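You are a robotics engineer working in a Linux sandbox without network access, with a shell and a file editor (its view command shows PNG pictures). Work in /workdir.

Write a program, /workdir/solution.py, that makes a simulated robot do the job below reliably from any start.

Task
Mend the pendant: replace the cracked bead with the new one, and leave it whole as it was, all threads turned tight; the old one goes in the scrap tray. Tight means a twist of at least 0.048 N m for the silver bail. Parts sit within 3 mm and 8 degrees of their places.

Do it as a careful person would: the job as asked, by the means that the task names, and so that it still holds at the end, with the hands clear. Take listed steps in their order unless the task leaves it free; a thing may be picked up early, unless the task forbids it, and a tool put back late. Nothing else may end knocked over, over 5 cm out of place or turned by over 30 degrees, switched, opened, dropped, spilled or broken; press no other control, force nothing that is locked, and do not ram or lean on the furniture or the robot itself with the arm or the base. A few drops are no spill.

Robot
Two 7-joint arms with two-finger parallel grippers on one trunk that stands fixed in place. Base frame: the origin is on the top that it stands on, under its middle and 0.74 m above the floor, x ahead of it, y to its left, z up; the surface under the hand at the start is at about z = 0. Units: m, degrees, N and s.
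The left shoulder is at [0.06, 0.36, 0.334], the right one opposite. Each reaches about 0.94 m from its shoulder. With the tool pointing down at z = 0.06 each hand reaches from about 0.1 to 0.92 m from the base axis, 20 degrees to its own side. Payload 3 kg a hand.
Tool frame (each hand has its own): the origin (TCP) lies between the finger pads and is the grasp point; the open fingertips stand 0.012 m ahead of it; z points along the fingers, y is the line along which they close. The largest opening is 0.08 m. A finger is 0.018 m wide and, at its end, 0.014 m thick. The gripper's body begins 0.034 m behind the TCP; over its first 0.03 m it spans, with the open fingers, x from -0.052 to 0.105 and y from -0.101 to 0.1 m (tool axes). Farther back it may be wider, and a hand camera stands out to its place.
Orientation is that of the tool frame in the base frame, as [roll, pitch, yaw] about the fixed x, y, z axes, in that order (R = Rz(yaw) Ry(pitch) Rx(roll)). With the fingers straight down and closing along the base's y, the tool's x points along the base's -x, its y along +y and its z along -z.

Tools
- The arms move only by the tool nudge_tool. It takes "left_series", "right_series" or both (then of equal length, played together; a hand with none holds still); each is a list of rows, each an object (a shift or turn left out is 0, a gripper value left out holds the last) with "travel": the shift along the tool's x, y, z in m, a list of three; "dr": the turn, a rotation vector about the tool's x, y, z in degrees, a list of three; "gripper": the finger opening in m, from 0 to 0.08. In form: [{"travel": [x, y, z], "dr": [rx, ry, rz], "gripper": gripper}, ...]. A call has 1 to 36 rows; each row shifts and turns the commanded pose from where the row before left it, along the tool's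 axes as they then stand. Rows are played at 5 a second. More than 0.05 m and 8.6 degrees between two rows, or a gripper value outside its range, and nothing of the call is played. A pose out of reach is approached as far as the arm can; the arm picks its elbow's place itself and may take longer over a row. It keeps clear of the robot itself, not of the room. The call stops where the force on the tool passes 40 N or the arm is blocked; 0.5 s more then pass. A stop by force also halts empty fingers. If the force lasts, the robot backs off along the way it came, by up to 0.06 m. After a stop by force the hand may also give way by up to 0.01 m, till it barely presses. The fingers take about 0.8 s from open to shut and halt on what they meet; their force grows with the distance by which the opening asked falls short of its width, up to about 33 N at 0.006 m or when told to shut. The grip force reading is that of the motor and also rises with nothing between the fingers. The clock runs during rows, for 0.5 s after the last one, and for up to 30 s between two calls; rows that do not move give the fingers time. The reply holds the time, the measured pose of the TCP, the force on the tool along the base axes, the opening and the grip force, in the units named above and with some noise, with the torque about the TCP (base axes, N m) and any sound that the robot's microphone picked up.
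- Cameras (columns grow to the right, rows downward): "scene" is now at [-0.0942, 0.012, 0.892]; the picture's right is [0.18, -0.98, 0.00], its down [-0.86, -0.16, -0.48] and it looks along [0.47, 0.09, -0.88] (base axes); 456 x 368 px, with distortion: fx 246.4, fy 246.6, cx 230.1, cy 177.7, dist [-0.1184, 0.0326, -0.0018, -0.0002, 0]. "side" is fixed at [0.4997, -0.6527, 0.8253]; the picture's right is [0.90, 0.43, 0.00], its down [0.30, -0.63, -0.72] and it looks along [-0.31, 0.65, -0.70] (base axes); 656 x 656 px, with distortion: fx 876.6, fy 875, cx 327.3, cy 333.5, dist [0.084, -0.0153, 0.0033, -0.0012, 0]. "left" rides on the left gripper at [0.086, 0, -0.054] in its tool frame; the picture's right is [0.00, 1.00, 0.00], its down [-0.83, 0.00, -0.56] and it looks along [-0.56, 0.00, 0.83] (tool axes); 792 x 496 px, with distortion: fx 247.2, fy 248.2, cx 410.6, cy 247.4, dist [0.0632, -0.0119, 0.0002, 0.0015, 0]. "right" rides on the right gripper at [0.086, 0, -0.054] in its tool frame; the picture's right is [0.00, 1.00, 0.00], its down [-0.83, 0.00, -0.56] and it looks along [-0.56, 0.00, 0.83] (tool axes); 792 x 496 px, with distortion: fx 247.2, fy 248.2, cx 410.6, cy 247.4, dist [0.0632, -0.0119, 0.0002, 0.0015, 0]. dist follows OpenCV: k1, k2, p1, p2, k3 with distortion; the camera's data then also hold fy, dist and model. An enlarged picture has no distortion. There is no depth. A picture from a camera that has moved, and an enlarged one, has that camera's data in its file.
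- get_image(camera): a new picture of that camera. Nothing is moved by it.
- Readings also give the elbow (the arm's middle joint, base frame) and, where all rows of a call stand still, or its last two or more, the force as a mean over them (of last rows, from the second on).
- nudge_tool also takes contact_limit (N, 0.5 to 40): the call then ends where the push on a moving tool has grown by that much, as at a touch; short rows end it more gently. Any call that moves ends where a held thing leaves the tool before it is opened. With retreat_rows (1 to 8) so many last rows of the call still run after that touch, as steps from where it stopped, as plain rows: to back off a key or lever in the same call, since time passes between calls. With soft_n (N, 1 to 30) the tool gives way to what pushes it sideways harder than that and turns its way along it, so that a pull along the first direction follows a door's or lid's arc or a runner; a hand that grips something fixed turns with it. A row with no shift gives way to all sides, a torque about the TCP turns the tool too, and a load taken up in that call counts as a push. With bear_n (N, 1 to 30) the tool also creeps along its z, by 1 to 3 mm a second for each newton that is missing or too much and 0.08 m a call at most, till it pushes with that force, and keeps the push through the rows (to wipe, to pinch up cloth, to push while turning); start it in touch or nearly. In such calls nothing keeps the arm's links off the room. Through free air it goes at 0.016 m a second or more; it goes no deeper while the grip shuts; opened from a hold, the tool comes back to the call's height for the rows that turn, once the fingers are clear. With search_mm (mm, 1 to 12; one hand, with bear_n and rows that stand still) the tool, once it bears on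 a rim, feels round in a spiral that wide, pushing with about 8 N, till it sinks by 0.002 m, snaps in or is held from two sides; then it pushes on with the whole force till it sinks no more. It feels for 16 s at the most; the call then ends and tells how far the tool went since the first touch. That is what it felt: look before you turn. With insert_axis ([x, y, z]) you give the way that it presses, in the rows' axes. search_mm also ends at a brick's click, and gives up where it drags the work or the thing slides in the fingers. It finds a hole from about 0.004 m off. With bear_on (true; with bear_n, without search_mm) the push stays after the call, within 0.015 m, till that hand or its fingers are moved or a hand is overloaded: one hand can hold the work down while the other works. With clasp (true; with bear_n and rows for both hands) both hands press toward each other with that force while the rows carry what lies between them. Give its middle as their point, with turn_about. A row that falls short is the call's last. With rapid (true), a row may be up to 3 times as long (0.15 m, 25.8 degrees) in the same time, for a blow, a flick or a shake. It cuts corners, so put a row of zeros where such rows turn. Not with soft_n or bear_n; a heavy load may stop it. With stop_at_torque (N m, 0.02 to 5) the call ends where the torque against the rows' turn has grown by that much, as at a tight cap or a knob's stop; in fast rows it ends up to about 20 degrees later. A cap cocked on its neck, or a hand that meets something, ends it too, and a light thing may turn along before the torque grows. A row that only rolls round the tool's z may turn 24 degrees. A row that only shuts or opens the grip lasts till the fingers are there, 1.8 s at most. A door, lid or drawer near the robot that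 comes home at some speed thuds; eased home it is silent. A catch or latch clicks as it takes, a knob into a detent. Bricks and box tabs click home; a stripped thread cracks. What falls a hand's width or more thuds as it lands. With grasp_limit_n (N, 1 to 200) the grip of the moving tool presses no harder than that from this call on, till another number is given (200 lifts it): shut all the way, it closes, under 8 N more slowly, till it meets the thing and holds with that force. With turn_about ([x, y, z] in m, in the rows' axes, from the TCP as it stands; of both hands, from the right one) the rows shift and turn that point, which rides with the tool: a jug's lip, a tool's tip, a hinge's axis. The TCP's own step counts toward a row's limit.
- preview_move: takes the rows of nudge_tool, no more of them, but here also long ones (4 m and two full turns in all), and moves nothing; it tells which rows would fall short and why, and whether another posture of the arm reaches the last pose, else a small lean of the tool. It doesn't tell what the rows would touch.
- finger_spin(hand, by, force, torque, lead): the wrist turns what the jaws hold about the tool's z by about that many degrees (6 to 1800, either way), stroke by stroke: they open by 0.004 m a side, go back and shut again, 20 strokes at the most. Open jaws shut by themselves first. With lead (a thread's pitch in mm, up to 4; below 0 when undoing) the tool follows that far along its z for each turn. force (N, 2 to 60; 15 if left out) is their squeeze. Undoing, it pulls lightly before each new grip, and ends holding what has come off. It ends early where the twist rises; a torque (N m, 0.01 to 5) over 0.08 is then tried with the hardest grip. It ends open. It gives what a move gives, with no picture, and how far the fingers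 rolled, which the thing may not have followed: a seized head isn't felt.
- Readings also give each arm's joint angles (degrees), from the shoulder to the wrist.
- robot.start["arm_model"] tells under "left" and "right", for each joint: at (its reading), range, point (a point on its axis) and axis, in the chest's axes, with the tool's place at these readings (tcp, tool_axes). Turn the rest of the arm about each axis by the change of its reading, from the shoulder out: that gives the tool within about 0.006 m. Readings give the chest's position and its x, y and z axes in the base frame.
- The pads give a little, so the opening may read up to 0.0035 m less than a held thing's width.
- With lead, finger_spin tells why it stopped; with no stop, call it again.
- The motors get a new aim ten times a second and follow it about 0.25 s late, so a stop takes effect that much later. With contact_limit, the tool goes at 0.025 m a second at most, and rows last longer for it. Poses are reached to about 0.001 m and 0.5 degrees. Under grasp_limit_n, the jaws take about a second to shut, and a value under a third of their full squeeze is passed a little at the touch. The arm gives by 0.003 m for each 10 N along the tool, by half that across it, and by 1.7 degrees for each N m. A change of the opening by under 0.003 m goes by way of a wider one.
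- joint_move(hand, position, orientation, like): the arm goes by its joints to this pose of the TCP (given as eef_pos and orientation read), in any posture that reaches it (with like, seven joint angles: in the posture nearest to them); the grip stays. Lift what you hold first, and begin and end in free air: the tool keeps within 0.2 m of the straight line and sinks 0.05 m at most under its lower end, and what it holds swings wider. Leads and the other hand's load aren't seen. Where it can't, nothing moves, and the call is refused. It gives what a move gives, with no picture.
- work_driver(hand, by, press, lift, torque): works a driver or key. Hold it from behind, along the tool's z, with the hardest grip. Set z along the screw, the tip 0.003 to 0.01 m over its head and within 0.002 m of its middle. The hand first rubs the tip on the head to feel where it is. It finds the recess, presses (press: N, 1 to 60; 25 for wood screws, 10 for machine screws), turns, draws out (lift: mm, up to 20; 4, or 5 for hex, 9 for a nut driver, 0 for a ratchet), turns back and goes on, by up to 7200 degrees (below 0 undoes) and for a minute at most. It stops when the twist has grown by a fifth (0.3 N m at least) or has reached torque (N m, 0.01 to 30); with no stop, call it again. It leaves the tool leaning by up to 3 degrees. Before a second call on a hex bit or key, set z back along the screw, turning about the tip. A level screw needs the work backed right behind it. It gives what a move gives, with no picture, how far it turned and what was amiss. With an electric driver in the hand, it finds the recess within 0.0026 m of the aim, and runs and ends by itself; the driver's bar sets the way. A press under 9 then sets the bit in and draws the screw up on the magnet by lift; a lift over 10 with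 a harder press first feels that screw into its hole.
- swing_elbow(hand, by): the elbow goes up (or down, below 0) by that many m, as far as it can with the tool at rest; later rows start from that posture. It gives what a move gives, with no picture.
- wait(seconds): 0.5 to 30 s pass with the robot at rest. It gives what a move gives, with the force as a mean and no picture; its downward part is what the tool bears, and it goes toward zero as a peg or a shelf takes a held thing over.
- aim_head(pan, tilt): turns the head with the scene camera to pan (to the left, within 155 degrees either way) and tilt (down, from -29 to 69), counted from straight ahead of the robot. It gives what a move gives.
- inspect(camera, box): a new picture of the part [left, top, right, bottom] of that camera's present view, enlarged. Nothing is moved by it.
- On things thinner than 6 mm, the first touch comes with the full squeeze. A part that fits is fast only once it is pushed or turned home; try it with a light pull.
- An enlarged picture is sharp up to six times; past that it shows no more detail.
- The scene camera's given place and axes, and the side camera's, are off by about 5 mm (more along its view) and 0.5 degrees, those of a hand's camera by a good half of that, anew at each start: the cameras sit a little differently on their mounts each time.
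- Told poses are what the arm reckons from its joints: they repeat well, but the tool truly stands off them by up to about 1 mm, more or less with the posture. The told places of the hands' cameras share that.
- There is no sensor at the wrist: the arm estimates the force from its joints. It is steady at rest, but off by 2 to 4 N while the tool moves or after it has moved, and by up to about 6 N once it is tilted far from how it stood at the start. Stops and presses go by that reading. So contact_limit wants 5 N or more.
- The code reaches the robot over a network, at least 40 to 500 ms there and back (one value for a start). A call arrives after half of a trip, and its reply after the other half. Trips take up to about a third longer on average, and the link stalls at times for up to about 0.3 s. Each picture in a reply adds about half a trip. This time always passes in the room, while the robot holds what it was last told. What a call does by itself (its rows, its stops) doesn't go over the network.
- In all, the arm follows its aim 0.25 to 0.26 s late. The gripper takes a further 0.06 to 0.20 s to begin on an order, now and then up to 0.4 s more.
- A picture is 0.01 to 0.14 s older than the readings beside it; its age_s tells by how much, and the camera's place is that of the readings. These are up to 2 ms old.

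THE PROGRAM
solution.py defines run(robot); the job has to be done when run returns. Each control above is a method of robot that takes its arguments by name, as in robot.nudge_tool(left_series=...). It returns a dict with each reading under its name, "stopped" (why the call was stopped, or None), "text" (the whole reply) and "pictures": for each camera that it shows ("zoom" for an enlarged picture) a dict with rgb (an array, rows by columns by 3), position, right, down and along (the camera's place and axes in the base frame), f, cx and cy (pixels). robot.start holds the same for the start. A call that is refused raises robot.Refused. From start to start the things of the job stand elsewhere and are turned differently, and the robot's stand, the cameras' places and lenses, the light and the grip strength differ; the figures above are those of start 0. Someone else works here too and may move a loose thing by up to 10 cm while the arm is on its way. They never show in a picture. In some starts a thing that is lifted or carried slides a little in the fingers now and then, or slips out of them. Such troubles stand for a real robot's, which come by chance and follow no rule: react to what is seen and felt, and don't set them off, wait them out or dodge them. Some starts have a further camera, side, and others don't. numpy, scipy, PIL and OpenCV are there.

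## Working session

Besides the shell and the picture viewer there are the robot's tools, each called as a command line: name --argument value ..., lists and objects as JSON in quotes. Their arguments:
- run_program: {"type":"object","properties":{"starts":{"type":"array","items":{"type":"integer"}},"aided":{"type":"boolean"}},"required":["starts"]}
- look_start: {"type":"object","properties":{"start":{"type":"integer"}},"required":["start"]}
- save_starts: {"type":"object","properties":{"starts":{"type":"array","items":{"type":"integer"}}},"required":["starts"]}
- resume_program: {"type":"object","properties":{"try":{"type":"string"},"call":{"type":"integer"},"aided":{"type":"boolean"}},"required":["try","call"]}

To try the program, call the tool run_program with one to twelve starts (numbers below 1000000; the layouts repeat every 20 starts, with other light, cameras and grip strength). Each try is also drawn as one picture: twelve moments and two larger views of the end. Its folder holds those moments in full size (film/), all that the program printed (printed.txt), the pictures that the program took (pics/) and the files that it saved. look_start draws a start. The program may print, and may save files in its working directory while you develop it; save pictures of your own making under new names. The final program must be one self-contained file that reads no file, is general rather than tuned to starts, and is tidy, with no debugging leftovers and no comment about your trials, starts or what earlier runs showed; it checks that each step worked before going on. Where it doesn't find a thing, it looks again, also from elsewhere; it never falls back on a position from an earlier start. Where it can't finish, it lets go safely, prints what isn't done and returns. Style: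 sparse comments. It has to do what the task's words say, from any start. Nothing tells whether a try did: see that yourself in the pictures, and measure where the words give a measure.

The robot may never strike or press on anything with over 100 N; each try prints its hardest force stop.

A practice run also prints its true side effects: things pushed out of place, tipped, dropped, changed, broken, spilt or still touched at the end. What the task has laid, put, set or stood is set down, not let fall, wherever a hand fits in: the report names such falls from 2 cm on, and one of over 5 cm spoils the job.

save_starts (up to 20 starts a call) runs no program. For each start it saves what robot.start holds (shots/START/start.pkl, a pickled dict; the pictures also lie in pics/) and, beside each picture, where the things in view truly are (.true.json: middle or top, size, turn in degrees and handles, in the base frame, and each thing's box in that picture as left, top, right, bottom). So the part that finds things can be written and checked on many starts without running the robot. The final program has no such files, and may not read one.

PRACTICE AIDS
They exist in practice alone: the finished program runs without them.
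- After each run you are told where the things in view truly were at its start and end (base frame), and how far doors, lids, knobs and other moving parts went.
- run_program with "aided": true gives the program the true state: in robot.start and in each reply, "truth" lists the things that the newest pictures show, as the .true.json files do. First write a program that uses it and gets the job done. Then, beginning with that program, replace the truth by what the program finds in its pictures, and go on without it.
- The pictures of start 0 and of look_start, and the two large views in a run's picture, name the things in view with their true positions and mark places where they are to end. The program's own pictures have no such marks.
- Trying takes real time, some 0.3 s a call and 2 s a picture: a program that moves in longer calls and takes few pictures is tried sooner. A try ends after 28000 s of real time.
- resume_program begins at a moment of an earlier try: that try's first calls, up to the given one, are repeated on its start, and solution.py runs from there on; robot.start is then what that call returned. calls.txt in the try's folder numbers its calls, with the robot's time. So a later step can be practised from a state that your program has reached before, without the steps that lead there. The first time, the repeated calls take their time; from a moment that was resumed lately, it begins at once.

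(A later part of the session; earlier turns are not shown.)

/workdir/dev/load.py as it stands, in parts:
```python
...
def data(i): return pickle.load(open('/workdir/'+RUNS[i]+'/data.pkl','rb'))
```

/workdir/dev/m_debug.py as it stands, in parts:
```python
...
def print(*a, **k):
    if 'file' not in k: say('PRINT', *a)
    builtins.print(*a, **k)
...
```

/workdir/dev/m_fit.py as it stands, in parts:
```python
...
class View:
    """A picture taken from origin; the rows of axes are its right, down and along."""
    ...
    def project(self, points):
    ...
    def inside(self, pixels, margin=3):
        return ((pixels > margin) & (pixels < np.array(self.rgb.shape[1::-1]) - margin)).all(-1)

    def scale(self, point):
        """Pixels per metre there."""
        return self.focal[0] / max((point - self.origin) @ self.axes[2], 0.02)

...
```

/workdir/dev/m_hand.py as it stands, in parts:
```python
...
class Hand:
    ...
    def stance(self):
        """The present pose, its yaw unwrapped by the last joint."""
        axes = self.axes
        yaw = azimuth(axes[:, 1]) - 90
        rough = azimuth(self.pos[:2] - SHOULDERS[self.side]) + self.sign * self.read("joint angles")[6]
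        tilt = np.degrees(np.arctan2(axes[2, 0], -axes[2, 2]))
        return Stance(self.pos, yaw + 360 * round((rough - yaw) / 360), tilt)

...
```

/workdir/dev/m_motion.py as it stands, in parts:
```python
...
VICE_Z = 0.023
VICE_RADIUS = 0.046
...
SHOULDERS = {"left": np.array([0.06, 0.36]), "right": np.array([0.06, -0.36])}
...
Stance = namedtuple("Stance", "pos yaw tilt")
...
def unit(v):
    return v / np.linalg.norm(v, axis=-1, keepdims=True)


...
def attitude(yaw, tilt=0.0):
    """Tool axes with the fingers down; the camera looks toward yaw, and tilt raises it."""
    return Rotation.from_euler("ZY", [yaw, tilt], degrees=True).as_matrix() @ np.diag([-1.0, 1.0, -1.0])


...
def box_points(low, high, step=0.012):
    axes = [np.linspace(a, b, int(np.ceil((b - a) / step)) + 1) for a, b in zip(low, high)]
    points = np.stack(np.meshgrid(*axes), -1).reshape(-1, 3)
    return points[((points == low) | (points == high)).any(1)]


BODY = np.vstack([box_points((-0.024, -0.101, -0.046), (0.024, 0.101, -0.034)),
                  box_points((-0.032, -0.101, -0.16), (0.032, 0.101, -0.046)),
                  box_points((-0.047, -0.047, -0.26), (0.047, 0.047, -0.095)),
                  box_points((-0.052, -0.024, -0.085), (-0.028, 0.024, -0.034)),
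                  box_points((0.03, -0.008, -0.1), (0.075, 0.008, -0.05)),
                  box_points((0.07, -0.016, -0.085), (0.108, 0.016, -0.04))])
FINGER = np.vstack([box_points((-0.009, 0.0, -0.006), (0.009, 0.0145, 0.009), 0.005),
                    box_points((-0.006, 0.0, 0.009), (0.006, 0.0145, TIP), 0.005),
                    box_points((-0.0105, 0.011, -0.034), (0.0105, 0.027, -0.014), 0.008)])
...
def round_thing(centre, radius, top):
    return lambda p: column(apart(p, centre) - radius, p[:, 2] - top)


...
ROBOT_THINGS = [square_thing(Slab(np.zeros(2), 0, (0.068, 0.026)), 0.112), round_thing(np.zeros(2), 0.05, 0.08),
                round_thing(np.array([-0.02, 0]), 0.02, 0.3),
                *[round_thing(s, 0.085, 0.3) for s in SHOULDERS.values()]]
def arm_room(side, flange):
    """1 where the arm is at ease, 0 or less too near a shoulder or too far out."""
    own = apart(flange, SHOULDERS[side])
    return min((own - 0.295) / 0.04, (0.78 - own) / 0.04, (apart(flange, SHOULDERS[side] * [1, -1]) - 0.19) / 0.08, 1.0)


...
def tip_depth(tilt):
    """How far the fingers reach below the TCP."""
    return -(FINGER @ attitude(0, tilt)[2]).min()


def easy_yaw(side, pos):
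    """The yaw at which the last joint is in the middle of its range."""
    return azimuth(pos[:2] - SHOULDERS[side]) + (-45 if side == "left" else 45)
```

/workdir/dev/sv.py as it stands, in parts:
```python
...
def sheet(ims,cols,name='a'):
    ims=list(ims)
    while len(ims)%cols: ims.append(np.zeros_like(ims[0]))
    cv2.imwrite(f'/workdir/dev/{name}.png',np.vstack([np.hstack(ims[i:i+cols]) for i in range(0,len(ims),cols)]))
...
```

View /workdir/dev/a.png

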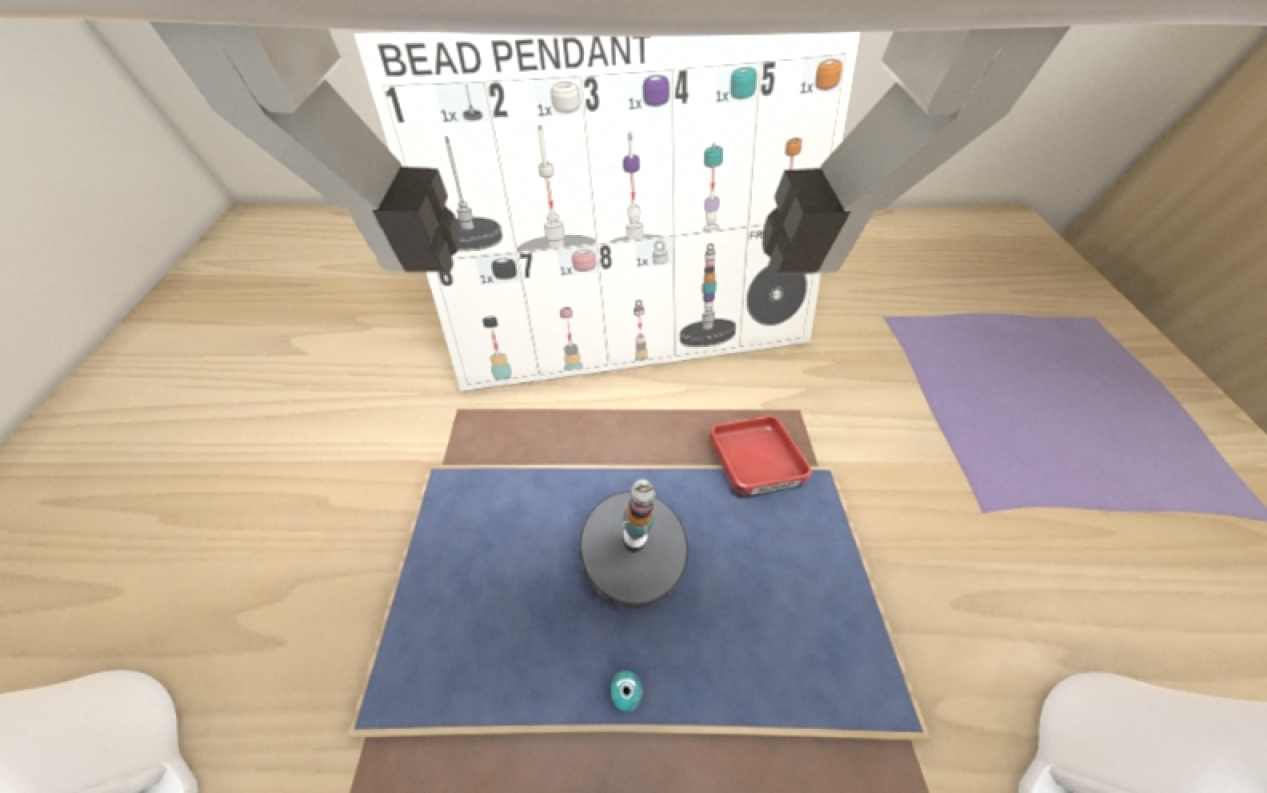

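View /workdir/start0/pics/000_side.png

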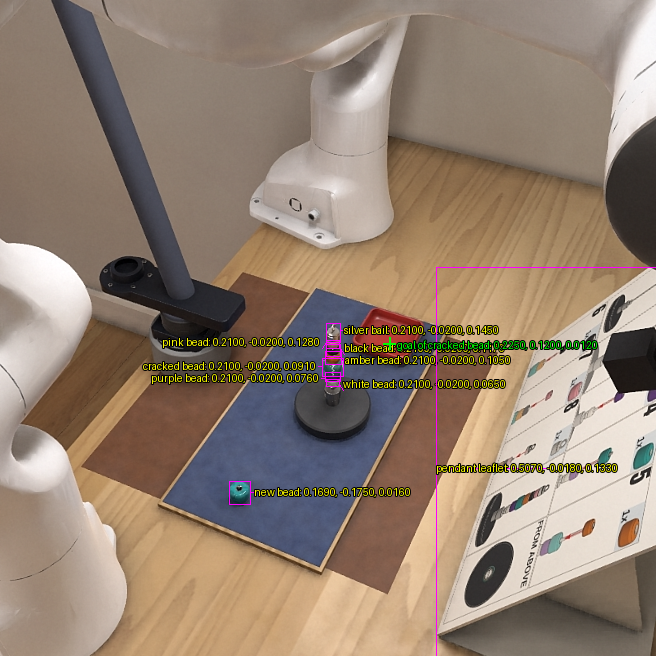

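```bash
cd /workdir; sed -n 1,400p runs/014_start4/calls.txt | cut -c1-170 | grep -n "" | sed -n '85,110p'; python - <<'E'
from PIL import Image
a=Image.open('runs/014_start4/film/10_269s.png'); b=Image.open('runs/014_start4/film/09_254s.png'); print(a.size)
im=Image.new('RGB',(a.width*2,a.height)); im.paste(b,(0,0)); im.paste(a,(a.width,0)); im.save('dev/a.png')
E
python - <<'E'
import pickle,numpy as np
d=pickle.load(open('/workdir/runs/014_start4/data.pkl','rb'))
print(type(d),len(d))
for x in d[-14:]:
    print({k:(v if not hasattr(v,'shape') or v.size<10 else v.shape) for k,v in x.items() if k in('tag','t','pos','name','label')} if isinstance(x,dict) else type(x))
print(d[-1].keys() if isinstance(d[-1],dict) else d[-1][0])
E
```

```text
85:85 231.1 s inspect
86:86 233.4 s nudge_tool
87:87 236.1 s nudge_tool
88:88 238.5 s nudge_tool
89:89 238.6 s inspect
90:90 241.5 s nudge_tool
91:91 241.7 s inspect
92:92 242.8 s nudge_tool
93:93 245.0 s nudge_tool
94:94 246.9 s nudge_tool
95:95 247.1 s get_image
96:96 247.3 s inspect
97:97 249.1 s nudge_tool
98:98 251.7 s nudge_tool
99:99 253.1 s nudge_tool
100:100 254.3 s nudge_tool
101:101 254.4 s inspect
102:102 256.4 s nudge_tool
103:103 259.4 s nudge_tool
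104:104 262.0 s nudge_tool
105:105 262.2 s inspect
106:106 263.9 s nudge_tool
107:107 266.3 s nudge_tool
108:108 266.4 s inspect
109:109 268.8 s nudge_tool
110:110 270.6 s nudge_tool
(640, 400)
<class 'list'> 41
{'tag': 'top cracked', 'pos': array([ 0.2096, -0.0196,  0.1673])}
{'tag': 'gripped cracked bead', 'pos': array([ 0.2133, -0.0212,  0.0977])}
{'tag': 'off cracked bead', 'pos': array([ 0.2129, -0.0207,  0.1767])}
{'tag': 'tray', 'pos': array([ 0.2994, -0.1445,  0.0896])}
{'tag': 'low cracked bead', 'pos': array([ 0.2994, -0.1445,  0.0896])}
{'tag': 'scrapped', 'pos': array([ 0.2989, -0.1453,  0.0791])}
{'tag': 'pick new bead', 'pos': array([ 0.113 , -0.0118,  0.0547])}
{'tag': 'picked new bead', 'pos': array([ 0.1131, -0.0119,  0.0252])}
{'tag': 'over new bead', 'pos': array([ 0.2093, -0.0197,  0.1681])}
{'tag': 'pin new bead', 'pos': array([ 0.2093, -0.0197,  0.1681])}
{'tag': 'on new bead', 'pos': array([ 0.2108, -0.0204,  0.1072])}
{'tag': 'done new bead', 'pos': array([ 0.2104, -0.0201,  0.1679])}
{'tag': 'trouble', 'pos': array([0.1847, 0.0768, 0.1895])}
{'tag': 'trouble', 'pos': array([ 0.4195, -0.3299,  0.38  ])}
dict_keys(['tag', 'kind', 'side', 'pic', 'pos', 'rot', 'width', 'truth'])
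```

View /workdir/dev/a.png

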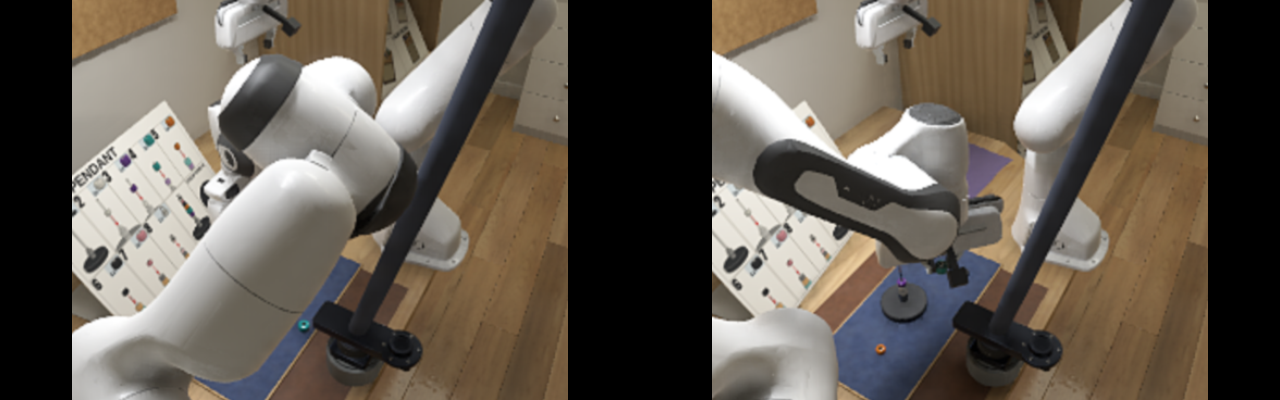

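```bash
cd /workdir; cat dev/e2.py; grep -rn "0.113" runs/01[5-8]*/printed.txt | cut -c1-330 | head -50
```

```text
def run(robot):
    np.set_printoptions(precision=3, suppress=True, linewidth=200)
    H={s:Hand(robot,s) for s in SHOULDERS}
    for h in H.values(): h.go([0.42,0.33*h.sign,0.38],0,0); print(h.side,h.read('elbow'),h.read('joint angles'))
    for h in H.values():
        h.reply=robot.wait(seconds=.5)
        s=h.sign
        for x,y in [(.21,.08),(.21,0),(.21,-.07),(.21,-.15),(.21,-.22),(.28,-.22),(.16,-.22),(.16,-.12),(.16,-.02),(.16,.06),(.125,.06),(.125,-.02),(.125,-.12),(.11,0.0),(.11,.05),(.10,-.05),(.28,.18),(.225,.2)]:
            h.go([.25,.05*s,.2],0,0)
            h.reply=robot.swing_elbow(hand=h.side,by=0.2); e0=h.read('elbow'); q0=h.read('joint angles')
            p=np.array([x,y*s,.19]); ok=h.move(p,-30*s,0); 
            print(h.side,p[:2],'err',round(np.linalg.norm(h.pos-p),3),'elbow',h.read('elbow'),'q',h.read('joint angles'),'| from',e0,q0[2],h.reply['stopped'])
            h.move([.25,.05*s,.2],0,0); print('      back',h.read('elbow'),h.read('joint angles')[2])
        h.go([0.42,0.33*h.sign,0.38],0,0)
    print(h.reply['text']); print(robot.start['arm_model']['left'])
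```

```bash
cd /workdir; python - <<'E'
import pickle,numpy as np,json,cv2
s=pickle.load(open('shots/4/start.pkl','rb'))
print({k:(v if k not in('pictures','arm_model','text') else '...') for k,v in s.items()})
import glob
for n in range(20):
    s=pickle.load(open(f'shots/{n}/start.pkl','rb'))
    print(n,[ (k,s[k]) for k in s if 'chest pos' in k or 'head' in k], s['pictures']['scene']['position'], list(s['pictures']))
E
```

```text
{'stopped': None, 'text': '...', 'time': 0.0, 'left_eef_pos': [0.549, 0.138, 0.3726], 'left_orientation': [-180.0, 0.0, -179.9], 'left_contact_force': [0.0, 0.0, 0.0], 'left_ft_torque': [0.0, 0.0, 0.0], 'left_width': 0.0799, 'left_grip_force': 0.1, 'left_joint angles': [19.3, -3.4, 5.0, 116.5, 0.3, 66.9, 24.3], 'left_elbow': [0.1169, 0.3321, 0.6542], 'right_eef_pos': [0.4926, -0.3231, 0.3615], 'right_orientation': [-180.0, 0.0, -179.9], 'right_contact_force': [0.0, 0.0, 0.0], 'right_ft_torque': [0.0, 0.0, 0.0], 'right_width': 0.0799, 'right_grip_force': 0.1, 'right_joint angles': [0.0, -21.1, 4.4, 136.4, 1.7, 64.7, 3.4], 'right_elbow': [0.0231, -0.3541, 0.6582], 'chest position': [0.0002, 0.0, 0.3342], 'chest axes': [[1.0, 0.0004, 0.0], [-0.0004, 1.0, 0.0], [0.0, 0.0, 1.0]], 'pictures': '...', 'arm_model': '...'}
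0 [('chest position', [-0.0002, -0.0001, 0.3339]), ('head pan, tilt', [10.3, 61.3])] [-0.0942  0.012   0.892 ] ['scene', 'right', 'left', 'side']
1 [('chest position', [-0.0, -0.0001, 0.334])] [-0.1717 -0.1955  0.8382] ['scene', 'right', 'left', 'side']
2 [('chest position', [0.0001, -0.0002, 0.3339])] [ 0.3906 -0.796   0.782 ] ['scene', 'right', 'left', 'side']
3 [('chest position', [0.0002, -0.0, 0.3341])] [ 0.6227 -0.6854  0.7294] ['scene', 'right', 'left', 'side']
4 [('chest position', [0.0002, 0.0, 0.3342])] [-0.1913  0.455   0.7883] ['scene', 'right', 'left', 'side']
5 [('chest position', [0.0, -0.0001, 0.3341])] [-0.1272  0.4597  0.8053] ['scene', 'right', 'left', 'side']
6 [('chest position', [-0.0, 0.0002, 0.3339])] [ 0.3098 -0.5524  0.7767] ['scene', 'right', 'left', 'side']
7 [('chest position', [-0.0001, -0.0001, 0.3341])] [ 0.1534 -0.693   0.8078] ['scene', 'right', 'left', 'side']
8 [('chest position', [0.0, -0.0002, 0.334])] [-0.3738 -0.312   0.3665] ['scene', 'right', 'left', 'side']
9 [('chest position', [-0.0001, -0.0, 0.3341])] [-0.2278  0.4057  0.7277] ['scene', 'right', 'left', 'side']
10 [('chest position', [-0.0001, -0.0001, 0.3341])] [-0.2913 -0.4941  0.4935] ['scene', 'right', 'left', 'side']
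11 [('chest position', [0.0, 0.0002, 0.3341])] [ 0.3611 -0.6912  0.751 ] ['scene', 'right', 'left', 'side']
12 [('chest position', [-0.0001, -0.0001, 0.3341])] [ 0.4948 -0.5867  0.7895] ['scene', 'right', 'left', 'side']
13 [('chest position', [-0.0001, -0.0, 0.334]), ('head pan, tilt', [-39.4, 58.8])] [-0.1061 -0.0444  0.8949] ['scene', 'right', 'left', 'side']
14 [('chest position', [-0.0001, -0.0001, 0.3341])] [ 0.4705 -0.6693  0.7665] ['scene', 'right', 'left', 'side']
15 [('chest position', [0.0001, -0.0001, 0.3341])] [-0.2558 -0.5515  0.3645] ['scene', 'right', 'left', 'side']
16 [('chest position', [0.0, -0.0, 0.334]), ('head pan, tilt', [-5.4, 70.2])] [-0.105  -0.0053  0.8825] ['scene', 'right', 'left', 'side']
17 [('chest position', [-0.0001, -0.0, 0.3341]), ('head pan, tilt', [-10.0, 60.0])] [-0.0926 -0.0118  0.8935] ['scene', 'right', 'left', 'side']
18 [('chest position', [-0.0001, 0.0002, 0.3341])] [-0.4292  0.3937  0.3354] ['scene', 'right', 'left', 'side']
19 [('chest position', [0.0001, 0.0, 0.3339]), ('head pan, tilt', [7.1, 68.8])] [-0.1033  0.0071  0.8838] ['scene', 'right', 'left', 'side']
```

```bash
cd /workdir; python - <<'E'
import pickle,numpy as np,cv2,sys
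sys.path.insert(0,'dev')
from sv import *
ims=[]
for n in (0,13,4,16,3,7):
    s=pickle.load(open(f'shots/{n}/start.pkl','rb'))
    for cam in ('side','scene'):
        p=s['pictures'][cam]
        v=View(p,np.array(p['position']),np.array([p[k] for k in('right','down','along')]))
        c=v.project(np.array([0.03,0,.08])); sc=v.scale(np.array([0.03,0,.08]))
        h=0.13*sc; k=300/(2*h)
        M=np.array([[k,0,150-k*c[0]],[0,k,150-k*c[1]]])
        im=cv2.warpAffine(p['rgb'][:,:,::-1].copy(),M,(300,300),flags=cv2.INTER_CUBIC)
        im=(255*(im/255.)**.6).astype('uint8')
        for x in (.068,-.068):
            for y in(.026,-.026):
                q=M@np.r_[v.project(np.array([x,y,.112])),1]; cv2.circle(im,(int(q[0]),int(q[1])),2,(0,255,0),-1)
        cv2.putText(im,f'{n} {cam}',(3,14),0,.5,(0,255,255),1); ims.append(im)
sheet(ims,4)
E
grep -rn "preview" -l runs/0*/calls.txt | head; grep -n "reach" runs/01[5-8]*/printed.txt | cut -c1-260 | head -40
```

```text
runs/008_start0/calls.txt
runs/019_start0/calls.txt
runs/020_start1/calls.txt
runs/020_start10/calls.txt
runs/020_start11/calls.txt
runs/020_start13/calls.txt
runs/020_start15/calls.txt
runs/020_start16/calls.txt
runs/020_start3/calls.txt
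runs/020_start4/calls.txt
```

View /workdir/dev/a.png

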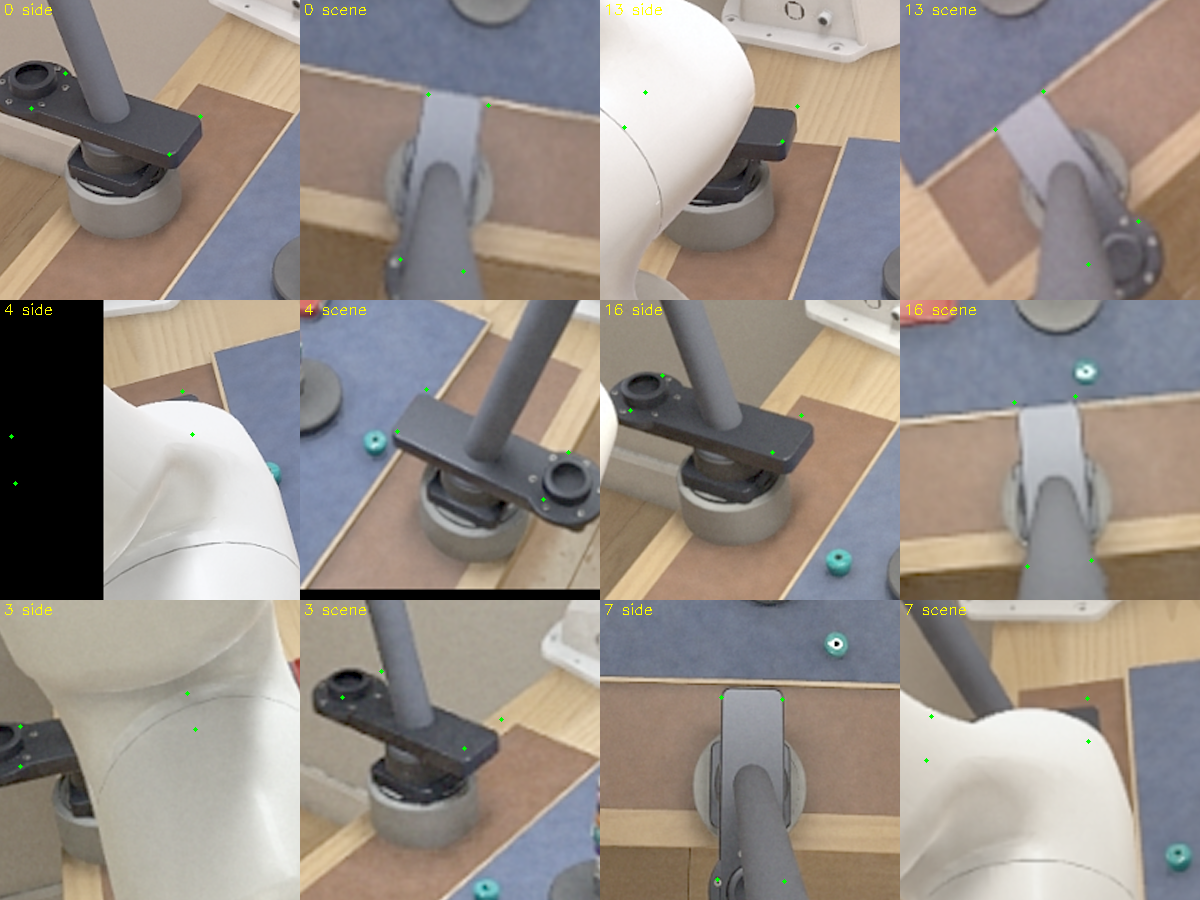

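```bash
cd /workdir/dev; cat > t12.py <<'E'
from sv import *
def parts(side,stance,opening,things):
    axes = attitude(stance.yaw, stance.tilt)
    flange = stance.pos - 0.207 * axes[:, 2]
    room = arm_room(side, flange)
    body = BODY @ axes.T + stance.pos
    finger = FINGER + [0, opening / 2, 0]
    fingers = np.vstack([finger, finger * [1, -1, 1]]) @ axes.T + stance.pos
    wrist = (flange + 0.088 * np.r_[unit(SHOULDERS[side] - flange[:2]), 0.0])[None]
    return room,[t(body).min() for t in things]+[body[:,2].min()-.008],min(t(wrist)[0]-.06 for t in things),min(t(fingers).min() for t in things)
pin=np.array([.21,-.02,.14]); p=np.array([.113,-.012,.025])
things=[*ROBOT_THINGS[:3],round_thing(pin,.003,.14),round_thing(pin,.009,.083),round_thing(pin,VICE_RADIUS,VICE_Z)]
for side in ('left','right'):
    res=[]
    for yaw in range(-290,291,5):
        if abs(yaw-easy_yaw(side,p))>160: continue
        for tilt in range(-35,56,5):
            q=p.copy(); q[2]=max(.025,.01+tip_depth(tilt))
            r,b,w,f=parts(side,Stance(q,yaw,tilt),.035,things)
            if r>-1: res.append((min(b),yaw,tilt,r,b,w,f))
    res.sort(key=lambda r:-r[0])
    for m,yaw,tilt,r,b,w,f in res[:14]+[x for x in res if x[2]==0][:5]: print(side,yaw,tilt,f'arm {r:.1f} body {np.round(np.array(b)*1000).astype(int).tolist()} wr {w*1000:.0f} f {f*1000:.0f}')
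E
python t12.py
```

```text
left -160 -20 arm 1.0 body [2, 20, 70, 2, 16, 3, 18] wr 90 f 23
left -220 -20 arm 1.0 body [1, 19, 69, 3, 15, 6, 18] wr 51 f 16
left -145 -25 arm 1.0 body [4, 23, 73, 1, 4, 5, 8] wr 102 f 17
left -230 -25 arm 1.0 body [6, 22, 65, 1, 1, 12, 8] wr 37 f 13
left -230 -20 arm 1.0 body [3, 18, 61, 1, 6, 16, 18] wr 52 f 13
left -165 -20 arm 1.0 body [3, 21, 71, 1, 8, 3, 18] wr 84 f 26
left -150 -20 arm 1.0 body [1, 19, 69, 3, 15, 6, 18] wr 95 f 18
left -210 -20 arm 1.0 body [1, 20, 70, 2, 16, 3, 18] wr 53 f 21
left -200 -20 arm 1.0 body [2, 23, 72, 2, 1, 3, 18] wr 56 f 26
left -145 -20 arm 1.0 body [1, 20, 68, 1, 11, 11, 18] wr 97 f 15
left -220 -25 arm 1.0 body [4, 23, 73, 0, 8, 1, 8] wr 35 f 16
left -140 -25 arm 1.0 body [3, 19, 65, 0, 1, 11, 8] wr 104 f 14
left -230 -15 arm 1.0 body [0, 13, 56, 3, 11, 22, 28] wr 66 f 12
left -225 -25 arm 1.0 body [5, 23, 73, 0, 3, 6, 8] wr 36 f 14
left -40 0 arm 1.0 body [-5, -2, 40, 31, 33, 36, 51] wr 62 f 15
left -185 0 arm 1.0 body [-7, 12, 62, 2, -4, 42, 51] wr 62 f 35
left -180 0 arm 1.0 body [-7, 11, 61, 0, -6, 42, 51] wr 62 f 34
left -45 0 arm 1.0 body [-7, 5, 48, 29, 33, 36, 51] wr 62 f 12
left 25 0 arm 1.0 body [-3, -7, 32, 35, 32, 36, 51] wr 62 f 17
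right 200 -20 arm 1.0 body [2, 20, 70, 2, 16, 3, 18] wr 49 f 23
right 140 -20 arm 0.6 body [1, 19, 69, 3, 15, 6, 18] wr 99 f 16
right 215 -25 arm 1.0 body [4, 23, 73, 1, 4, 5, 8] wr 31 f 17
right 130 -25 arm 0.2 body [6, 22, 65, 1, 1, 12, 8] wr 112 f 13
right 130 -20 arm 0.4 body [3, 18, 61, 1, 6, 16, 18] wr 109 f 13
right 195 -20 arm 1.0 body [3, 21, 71, 1, 8, 3, 18] wr 51 f 26
right 150 -20 arm 0.9 body [1, 20, 70, 2, 16, 3, 18] wr 88 f 21
right 210 -20 arm 1.0 body [1, 19, 69, 3, 15, 6, 18] wr 46 f 18
right 160 -20 arm 1.0 body [2, 23, 72, 2, 1, 3, 18] wr 78 f 26
right 215 -20 arm 1.0 body [1, 20, 68, 1, 11, 11, 18] wr 46 f 15
right 140 -25 arm 0.5 body [4, 23, 73, 0, 8, 1, 8] wr 99 f 16
right 220 -25 arm 1.0 body [3, 19, 65, 0, 1, 11, 8] wr 31 f 14
right 40 25 arm 1.0 body [3, 19, 60, 0, 1, 11, 26] wr 31 f 14
right 130 -15 arm 0.6 body [0, 13, 56, 3, 11, 22, 28] wr 106 f 12
right 175 0 arm 1.0 body [-7, 12, 62, 2, -4, 42, 51] wr 75 f 35
right 180 0 arm 1.0 body [-7, 11, 61, 0, -6, 42, 51] wr 75 f 34
right 25 0 arm 1.0 body [-3, -7, 32, 35, 32, 36, 51] wr 75 f 17
right 130 0 arm 1.0 body [-7, 0, 43, 28, 28, 36, 51] wr 75 f 8
right 30 0 arm 1.0 body [-8, 1, 41, 31, 33, 36, 51] wr 75 f 14
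```

```bash
cd /workdir; python - <<'E'
import pickle,numpy as np,cv2,sys
sys.path.insert(0,'dev')
from sv import *
ims=[]
c=[]
for n in range(20):
    s=pickle.load(open(f'shots/{n}/start.pkl','rb'))
    for cam in ('side','scene','left','right'):
        p=s['pictures'][cam]
        v=View(p,np.array(p['position']),np.array([p[k] for k in('right','down','along')]))
        for side in SHOULDERS:
            if side==cam: continue
            pos=np.array(s[side+'_eef_pos']); R=Rotation.from_euler('xyz',s[side+'_orientation'],degrees=True).as_matrix()
            m=pos+R@[0.02,0,-.06]
            if (m-v.origin)@v.axes[2]>.1 and v.inside(v.project(m),.09*v.scale(m)): c.append((v.scale(m),n,cam,side,v,pos,R,m))
c.sort(key=lambda x:-x[0])
print([(round(x[0]),)+x[1:4] for x in c])
for sc,n,cam,side,v,pos,R,m in c[:6]:
    cc=v.project(m); h=.15*sc; k=450/(2*h)
    M=np.array([[k,0,225-k*cc[0]],[0,k,225-k*cc[1]]])
    im=cv2.warpAffine(v.rgb[:,:,::-1].copy(),M,(450,450),flags=cv2.INTER_CUBIC)
    for lo,hi in [((-0.024, -0.101, -0.046), (0.024, 0.101, -0.034)),((-0.032, -0.101, -0.16), (0.032, 0.101, -0.046)),((-0.052, -0.024, -0.085), (-0.028, 0.024, -0.034)),((0.07, -0.016, -0.085), (0.108, 0.016, -0.04))]:
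        P=box_points(lo,hi,1)@R.T+pos; q=np.c_[v.project(P),np.ones(len(P))]@M.T
        cv2.polylines(im,[cv2.convexHull(q.astype(np.int32))],True,(0,255,0),1)
    cv2.putText(im,f'{n} {cam} {side}',(3,14),0,.5,(0,255,255),1); ims.append(im)
sheet(ims,3)
E
```

```text
[(933, 15, 'side', 'left'), (873, 3, 'scene', 'right'), (837, 11, 'side', 'left'), (790, 3, 'side', 'right'), (679, 6, 'scene', 'right'), (564, 1, 'scene', 'right'), (487, 18, 'scene', 'left'), (486, 7, 'scene', 'left'), (463, 3, 'side', 'left'), (417, 8, 'scene', 'left'), (400, 15, 'scene', 'left'), (399, 19, 'scene', 'left'), (387, 18, 'scene', 'right'), (384, 17, 'scene', 'left'), (368, 0, 'scene', 'right'), (339, 13, 'scene', 'left'), (327, 0, 'scene', 'left'), (323, 17, 'scene', 'right'), (319, 13, 'scene', 'right')]
```

View /workdir/dev/a.png

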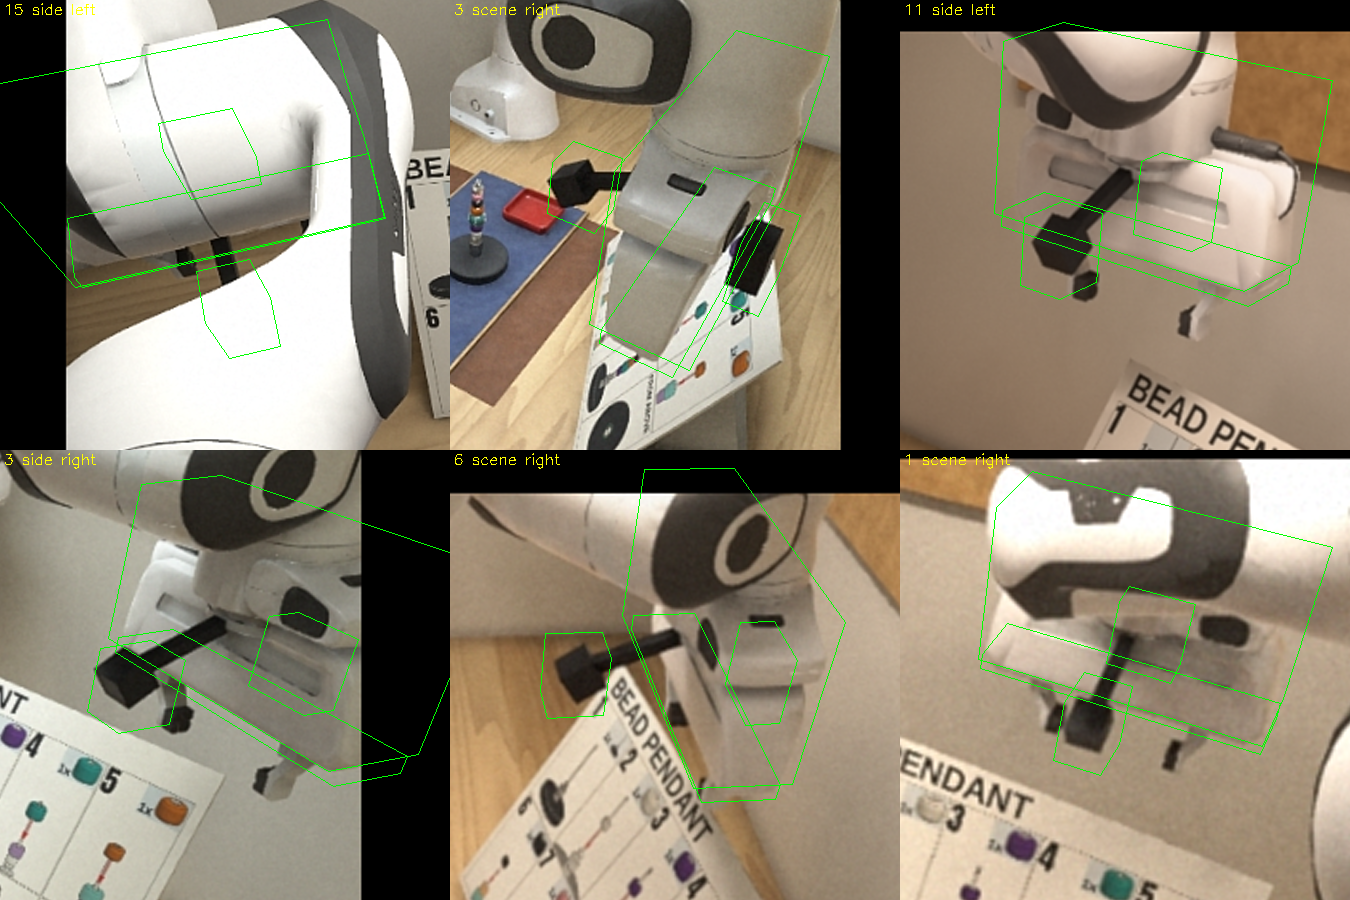

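```bash
cd /workdir; for s in 1 3 6 7 8 9 10 11 13 15 16; do echo "== $s"; grep -n "bail" -A0 runs/020_start$s/log.txt >/dev/null; awk '/STEP bail held -> tight/{f=1} f' runs/020_start$s/log.txt | grep -E "finger_spin|sight|sits_well" | sed -E "s/'hand': '(l|r)[a-z]+', 'force': 15, //; s/fit \[[^]]*\]//; s/moved.*up \[[^]]*\]//; s/ +/ /g" | cut -c1-190; done
```

```text
== 1
 424.4 sits_well True score 0.63 [-0.0005 -0.0000 0.0077] true [0.209, 0.081, 0.166] tilt 0 yaw -90.0 tcp [0.2095 0.0800 0.1682]
 494.4 finger_spin {'by': 720, 'lead': 0.8, 'torque': 0.06} [0.2106, 0.0798, 0.1489] [-0.6, 0.9, 0.4] w 0.023 rolled 720.0 | None
 502.2 sight score 0.67 [0.21, 0.08, 0.074] true [0.21, 0.08, 0.147] tilt 0 yaw -89.0
 562.2 finger_spin {'by': 1800, 'lead': 0.8, 'torque': 0.06} [0.2105, 0.0795, 0.1483] [0.2, -0.5, 1.0] w 0.023 rolled 687.0 | the twist at the wrist rose to the torque asked for
 592.0 finger_spin {'by': 30, 'torque': 0.06} [0.2105, 0.0796, 0.1483] [0.2, 0.1, 1.2] w 0.023 rolled 19.0 | the twist at the wrist rose to the torque asked for
 600.0 sight score 0.66 [0.21, 0.08, 0.074] true [0.21, 0.08, 0.145] tilt 0 yaw -91.0
== 3
 426.9 sits_well True score 0.60 [0.0003 0.0000 0.0081] true [0.21, -0.019, 0.165] tilt 0 yaw 178.0 tcp [ 0.2101 -0.0191 0.1679]
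 478.5 finger_spin {'by': 720, 'lead': 0.8, 'torque': 0.06} [0.2098, -0.0199, 0.1483] [1.6, -0.5, 0.7] w 0.0231 rolled 720.0 | None
 487.1 sight score 0.61 [0.21, -0.02, 0.074] true [0.21, -0.02, 0.147] tilt 0 yaw 178.0
 554.3 finger_spin {'by': 1800, 'lead': 0.8, 'torque': 0.06} [0.2102, -0.0197, 0.1491] [1.1, -1.4, 1.4] w 0.0238 rolled 537.0 | None
 560.6 sight score 0.61 [0.21, -0.02, 0.074] true [0.21, -0.02, 0.146] tilt 0 yaw -1.0
 582.7 finger_spin {'by': 1800, 'lead': 0.8, 'torque': 0.06} [0.2103, -0.0199, 0.1478] [0.8, -1.2, 0.6] w 0.0241 rolled 187.0 | the twist at the wrist rose to the torque asked for
 608.0 finger_spin {'by': 30, 'torque': 0.06} [0.2102, -0.0203, 0.1478] [0.2, -1.2, 0.8] w 0.0241 rolled 18.0 | the twist at the wrist rose to the torque asked for
 614.4 sight score 0.60 [0.21, -0.02, 0.074] true [0.21, -0.02, 0.145] tilt 0 yaw 176.0
== 6
 433.0 sits_well True score 0.58 [ 0.0002 -0.0000 0.0083] true [0.209, 0.08, 0.165] tilt 0 yaw -91.0 tcp [0.2096 0.0793 0.1685]
 484.8 finger_spin {'by': 720, 'lead': 0.8, 'torque': 0.06} [0.2099, 0.0789, 0.1498] [-0.2, 0.1, -1.2] w 0.0227 rolled 720.0 | None
 492.0 sight score 0.66 [0.209, 0.079, 0.074] true [0.209, 0.079, 0.147] tilt 0 yaw -92.0
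 549.8 finger_spin {'by': 1800, 'lead': 0.8, 'torque': 0.06} [0.2097, 0.0787, 0.147] [-0.1, -0.2, 0.1] w 0.0234 rolled 713.0 | the twist at the wrist rose to the torque asked for
 576.7 finger_spin {'by': 30, 'torque': 0.06} [0.2094, 0.0786, 0.1465] [-0.8, 1.1, -1.0] w 0.0234 rolled 2.0 | the twist at the wrist rose to the torque asked for
 583.7 sight score 0.66 [0.21, 0.079, 0.074] true [0.21, 0.079, 0.145] tilt 0 yaw -93.0
== 7
 405.2 sits_well True score 0.59 [-0.0007 0.0001 0.0074] true [0.209, -0.02, 0.166] tilt 0 yaw -173.0 tcp [ 0.2099 -0.0194 0.1680]
 457.4 finger_spin {'by': 720, 'lead': 0.8, 'torque': 0.06} [0.2109, -0.0183, 0.1467] [-0.7, -1.5, -1.1] w 0.0229 rolled 720.0 | None
 465.4 sight score 0.64 [0.211, -0.018, 0.074] true [0.211, -0.018, 0.147] tilt 0 yaw 178.0
 516.3 finger_spin {'by': 1800, 'lead': 0.8, 'torque': 0.06} [0.2108, -0.0183, 0.1473] [-0.3, -0.4, -0.9] w 0.0236 rolled 707.0 | the twist at the wrist rose to the torque asked for
 539.8 finger_spin {'by': 30, 'torque': 0.06} [0.211, -0.0181, 0.147] [-0.2, -0.2, -1.2] w 0.0241 rolled 12.0 | the twist at the wrist rose to the torque asked for
 545.9 sight score 0.66 [0.211, -0.018, 0.074] true [0.211, -0.018, 0.145] tilt 0 yaw 176.0
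== 8
 435.6 sits_well True score 0.57 [ 0.0003 -0.0000 0.0081] true [0.21, 0.079, 0.165] tilt 0 yaw -91.0 tcp [0.2099 0.0795 0.1680]
 488.5 finger_spin {'by': 720, 'lead': 0.8, 'torque': 0.06} [0.2098, 0.0807, 0.1483] [0.3, -0.9, -2.3] w 0.0231 rolled 720.0 | None
 496.8 sight score 0.70 [0.21, 0.08, 0.074] true [0.21, 0.08, 0.147] tilt 0 yaw -91.0
 574.5 finger_spin {'by': 1800, 'lead': 0.8, 'torque': 0.06} [0.2095, 0.0803, 0.1473] [-0.9, 1.5, -1.6] w 0.0234 rolled 712.0 | the twist at the wrist rose to the torque asked for
 602.4 finger_spin {'by': 30, 'torque': 0.06} [0.2098, 0.0803, 0.1465] [-1.2, -0.9, -2.2] w 0.0241 rolled 2.0 | the twist at the wrist rose to the torque asked for
 610.8 sight score 0.72 [0.21, 0.08, 0.074] true [0.21, 0.08, 0.145] tilt 0 yaw -119.0
== 9
 461.7 sits_well True score 0.60 [-0.0001 0.0000 0.0079] true [0.211, -0.019, 0.167] tilt 0 yaw 29.0 tcp [ 0.2102 -0.0187 0.1689]
 505.4 finger_spin {'by': 720, 'lead': 0.8, 'torque': 0.06} [0.2093, -0.0191, 0.1484] [-2.2, 0.2, 0.7] w 0.0231 rolled 720.0 | None
 513.3 sight score 0.64 [0.21, -0.02, 0.074] true [0.21, -0.02, 0.147] tilt 0 yaw 29.0
 585.5 finger_spin {'by': 1800, 'lead': 0.8, 'torque': 0.06} [0.2094, -0.0193, 0.1481] [-2.6, 0.1, 0.8] w 0.0231 rolled 917.0 | the twist at the wrist rose to the torque asked for
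 606.9 finger_spin {'by': 30, 'torque': 0.06} [0.2093, -0.0191, 0.1481] [-1.8, -1.2, 0.2] w 0.0237 rolled 2.0 | the twist at the wrist rose to the torque asked for
 617.9 sight score 0.69 [0.21, -0.02, 0.074] true [0.21, -0.02, 0.145] tilt 0 yaw 179.0
== 10
 541.7 sits_well True score 0.54 [0.0005 0.0001 0.0077] true [0.209, 0.081, 0.164] tilt 0 yaw -91.0 tcp [0.2098 0.0801 0.1677]
 550.9 sits_well True score 0.54 [0.0013 0.0001 0.0077] true [0.209, 0.08, 0.164] tilt 0 yaw -91.0 tcp [0.2090 0.0799 0.1670]
 612.9 finger_spin {'by': 720, 'lead': 0.8, 'torque': 0.06} [0.2092, 0.0809, 0.1486] [0.7, 0.3, 0.3] w 0.043 rolled 720.0 | None
 621.4 sight score 0.71 [0.209, 0.081, 0.074] true [0.209, 0.081, 0.147] tilt 0 yaw -90.0
 689.3 finger_spin {'by': 1800, 'lead': 0.8, 'torque': 0.06} [0.2093, 0.0813, 0.1463] [0.5, 2.8, 0.3] w 0.023 rolled 764.0 | the twist at the wrist rose to the torque asked for
 719.4 finger_spin {'by': 30, 'torque': 0.06} [0.2091, 0.0813, 0.1458] [1.5, 0.3, -0.3] w 0.0241 rolled 3.0 | the twist at the wrist rose to the torque asked for
 727.7 sight score 0.73 [0.209, 0.081, 0.074] true [0.209, 0.081, 0.145] tilt 0 yaw -150.0
== 11
 421.4 sits_well True score 0.55 [0.0002 0.0000 0.0083] true [0.211, -0.02, 0.165] tilt 0 yaw -153.0 tcp [ 0.2109 -0.0198 0.1679]
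 497.6 finger_spin {'by': 720, 'lead': 0.8, 'torque': 0.06} [0.2104, -0.0188, 0.1492] [0.3, 0.7, 0.3] w 0.0234 rolled 580.0 | None
 509.6 sight score 0.71 [0.21, -0.019, 0.074] true [0.21, -0.019, 0.147] tilt 0 yaw -10.0
 587.1 finger_spin {'by': 1800, 'lead': 0.8, 'torque': 0.06} [0.2105, -0.0191, 0.1464] [0.1, 0.4, 0.3] w 0.0234 rolled 842.0 | the twist at the wrist rose to the torque asked for
 615.6 finger_spin {'by': 30, 'torque': 0.06} [0.2101, -0.0191, 0.1459] [0.5, 0.8, 1.5] w 0.0239 rolled 2.0 | the twist at the wrist rose to the torque asked for
 622.9 sight score 0.71 [0.21, -0.019, 0.074] true [0.21, -0.019, 0.145] tilt 0 yaw -154.0
== 13
 486.4 sits_well True score 0.58 [ 0.0001 -0.0000 0.0075] true [0.211, -0.071, 0.165] tilt 1 yaw -5.0 tcp [ 0.2109 -0.0704 0.1670]
 539.1 finger_spin {'by': 720, 'lead': 0.8, 'torque': 0.06} [0.2104, -0.0694, 0.148] [-1.0, -0.2, 0.5] w 0.023 rolled 720.0 | None
 551.3 sight score 0.64 [0.21, -0.07, 0.074] true [0.21, -0.07, 0.147] tilt 0 yaw -4.0
 605.3 finger_spin {'by': 1800, 'lead': 0.8, 'torque': 0.06} [0.2107, -0.07, 0.1468] [-2.0, 0.5, -0.6] w 0.0239 rolled 720.0 | the twist at the wrist rose to the torque asked for
 630.9 finger_spin {'by': 30, 'torque': 0.06} [0.2104, -0.0699, 0.1466] [0.3, 0.3, 2.5] w 0.0232 rolled 1.0 | the twist at the wrist rose to the torque asked for
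 638.8 sight score 0.65 [0.211, -0.07, 0.074] true [0.211, -0.07, 0.145] tilt 0 yaw -9.0
== 15
 439.9 sits_well True score 0.58 [-0.0002 -0.0000 0.0081] true [0.21, 0.08, 0.166] tilt 0 yaw 74.0 tcp [0.2099 0.0794 0.1683]
 486.4 finger_spin {'by': 720, 'lead': 0.8, 'torque': 0.06} [0.2101, 0.0801, 0.1497] [-1.5, -0.8, 0.0] w 0.0228 rolled 720.0 | None
 492.6 sight score 0.65 [0.21, 0.08, 0.074] true [0.21, 0.08, 0.147] tilt 0 yaw 74.0
 572.4 finger_spin {'by': 1800, 'lead': 0.8, 'torque': 0.06} [0.2099, 0.0798, 0.1468] [-1.1, 0.5, 0.9] w 0.0232 rolled 692.0 | the twist at the wrist rose to the torque asked for
 602.2 finger_spin {'by': 30, 'torque': 0.06} [0.2095, 0.0795, 0.1466] [-1.2, -0.9, 0.8] w 0.024 rolled 2.0 | the twist at the wrist rose to the torque asked for
 609.4 sight score 0.64 [0.21, 0.08, 0.074] true [0.21, 0.08, 0.145] tilt 0 yaw 75.0
== 16
 482.9 sits_well True score 0.55 [0.0001 0.0001 0.0082] true [0.209, -0.02, 0.165] tilt 0 yaw -153.0 tcp [ 0.2090 -0.0203 0.1676]
 535.2 finger_spin {'by': 720, 'lead': 0.8, 'torque': 0.06} [0.2094, -0.0205, 0.1493] [0.4, 0.0, -0.4] w 0.0228 rolled 720.0 | None
 542.7 sight score 0.67 [0.21, -0.02, 0.074] true [0.21, -0.02, 0.147] tilt 0 yaw -145.0
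 612.3 finger_spin {'by': 1800, 'lead': 0.8, 'torque': 0.06} [0.2096, -0.0205, 0.1478] [-0.4, 0.3, -0.7] w 0.0232 rolled 717.0 | the twist at the wrist rose to the torque asked for
 633.4 finger_spin {'by': 30, 'torque': 0.06} [0.2091, -0.0202, 0.1481] [0.2, -2.0, -0.7] w 0.0232 rolled 1.0 | the twist at the wrist rose to the torque asked for
 643.5 sight score 0.65 [0.21, -0.02, 0.074] true [0.21, -0.02, 0.145] tilt 0 yaw -154.0
```

```bash
cd /workdir; cat shots/0/pics/000_side.true.json | python -c "
import json,sys
d=json.load(sys.stdin)
for t in (d if isinstance(d,list) else d.values()): print(json.dumps(t)[:400])"; grep -h "bail" runs/020_start{1,3,6}/log.txt | grep -E "sight|measure" | awk 'NR<=12' | sed -E "s/moved.*up \[[^]]*\]//" | cut -c1-200
```

```text
0.0
[{"name": "white bead", "centre": [0.21, -0.02, 0.065], "size": [0.014, 0.013, 0.01], "yaw": -90.0, "tilt": 0, "foot_top_z": [0.06, 0.07], "box": [326, 379, 339, 386]}, {"name": "purple bead", "centre": [0.21, -0.02, 0.076], "size": [0.018, 0.017, 0.013], "yaw": -90.0, "tilt": 0, "foot_top_z": [0.07, 0.083], "box": [325, 372, 340, 381]}, {"name": "new bead", "centre": [0.169, -0.175, 0.016], "size
 176.1   measure bail True fit [ 0.1899 -0.0457  0.0140] score 0.72  [[0.17, -0.31, 0.73], 0.5] true [0.19, -0.046, 0.019] tilt 0 yaw 166.0
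 409.2   measure bail True fit [ 0.1896 -0.0458  0.0140] score 0.72  [[0.17, -0.29, 0.71], 0.5] true [0.19, -0.046, 0.019] tilt 0 yaw 166.0
 164.8   measure bail True fit [ 0.2505 -0.1353  0.0140] score 0.74  [[0.15, -0.32, 0.33], 1.4] true [0.25, -0.135, 0.019] tilt 0 yaw -50.0
 412.2   measure bail True fit [ 0.2504 -0.1352  0.0140] score 0.73  [[0.15, -0.3, 0.4], 1.2] true [0.25, -0.135, 0.019] tilt 0 yaw -50.0
 164.6   measure bail True fit [ 0.1894 -0.0453  0.0140] score 0.71  [[0.06, -0.27, 0.53], 1.1] true [0.19, -0.045, 0.019] tilt 0 yaw 166.0
 419.0   measure bail True fit [ 0.1895 -0.0452  0.0140] score 0.72  [[0.06, -0.26, 0.6], 1.0] true [0.19, -0.045, 0.019] tilt 0 yaw 166.0
```

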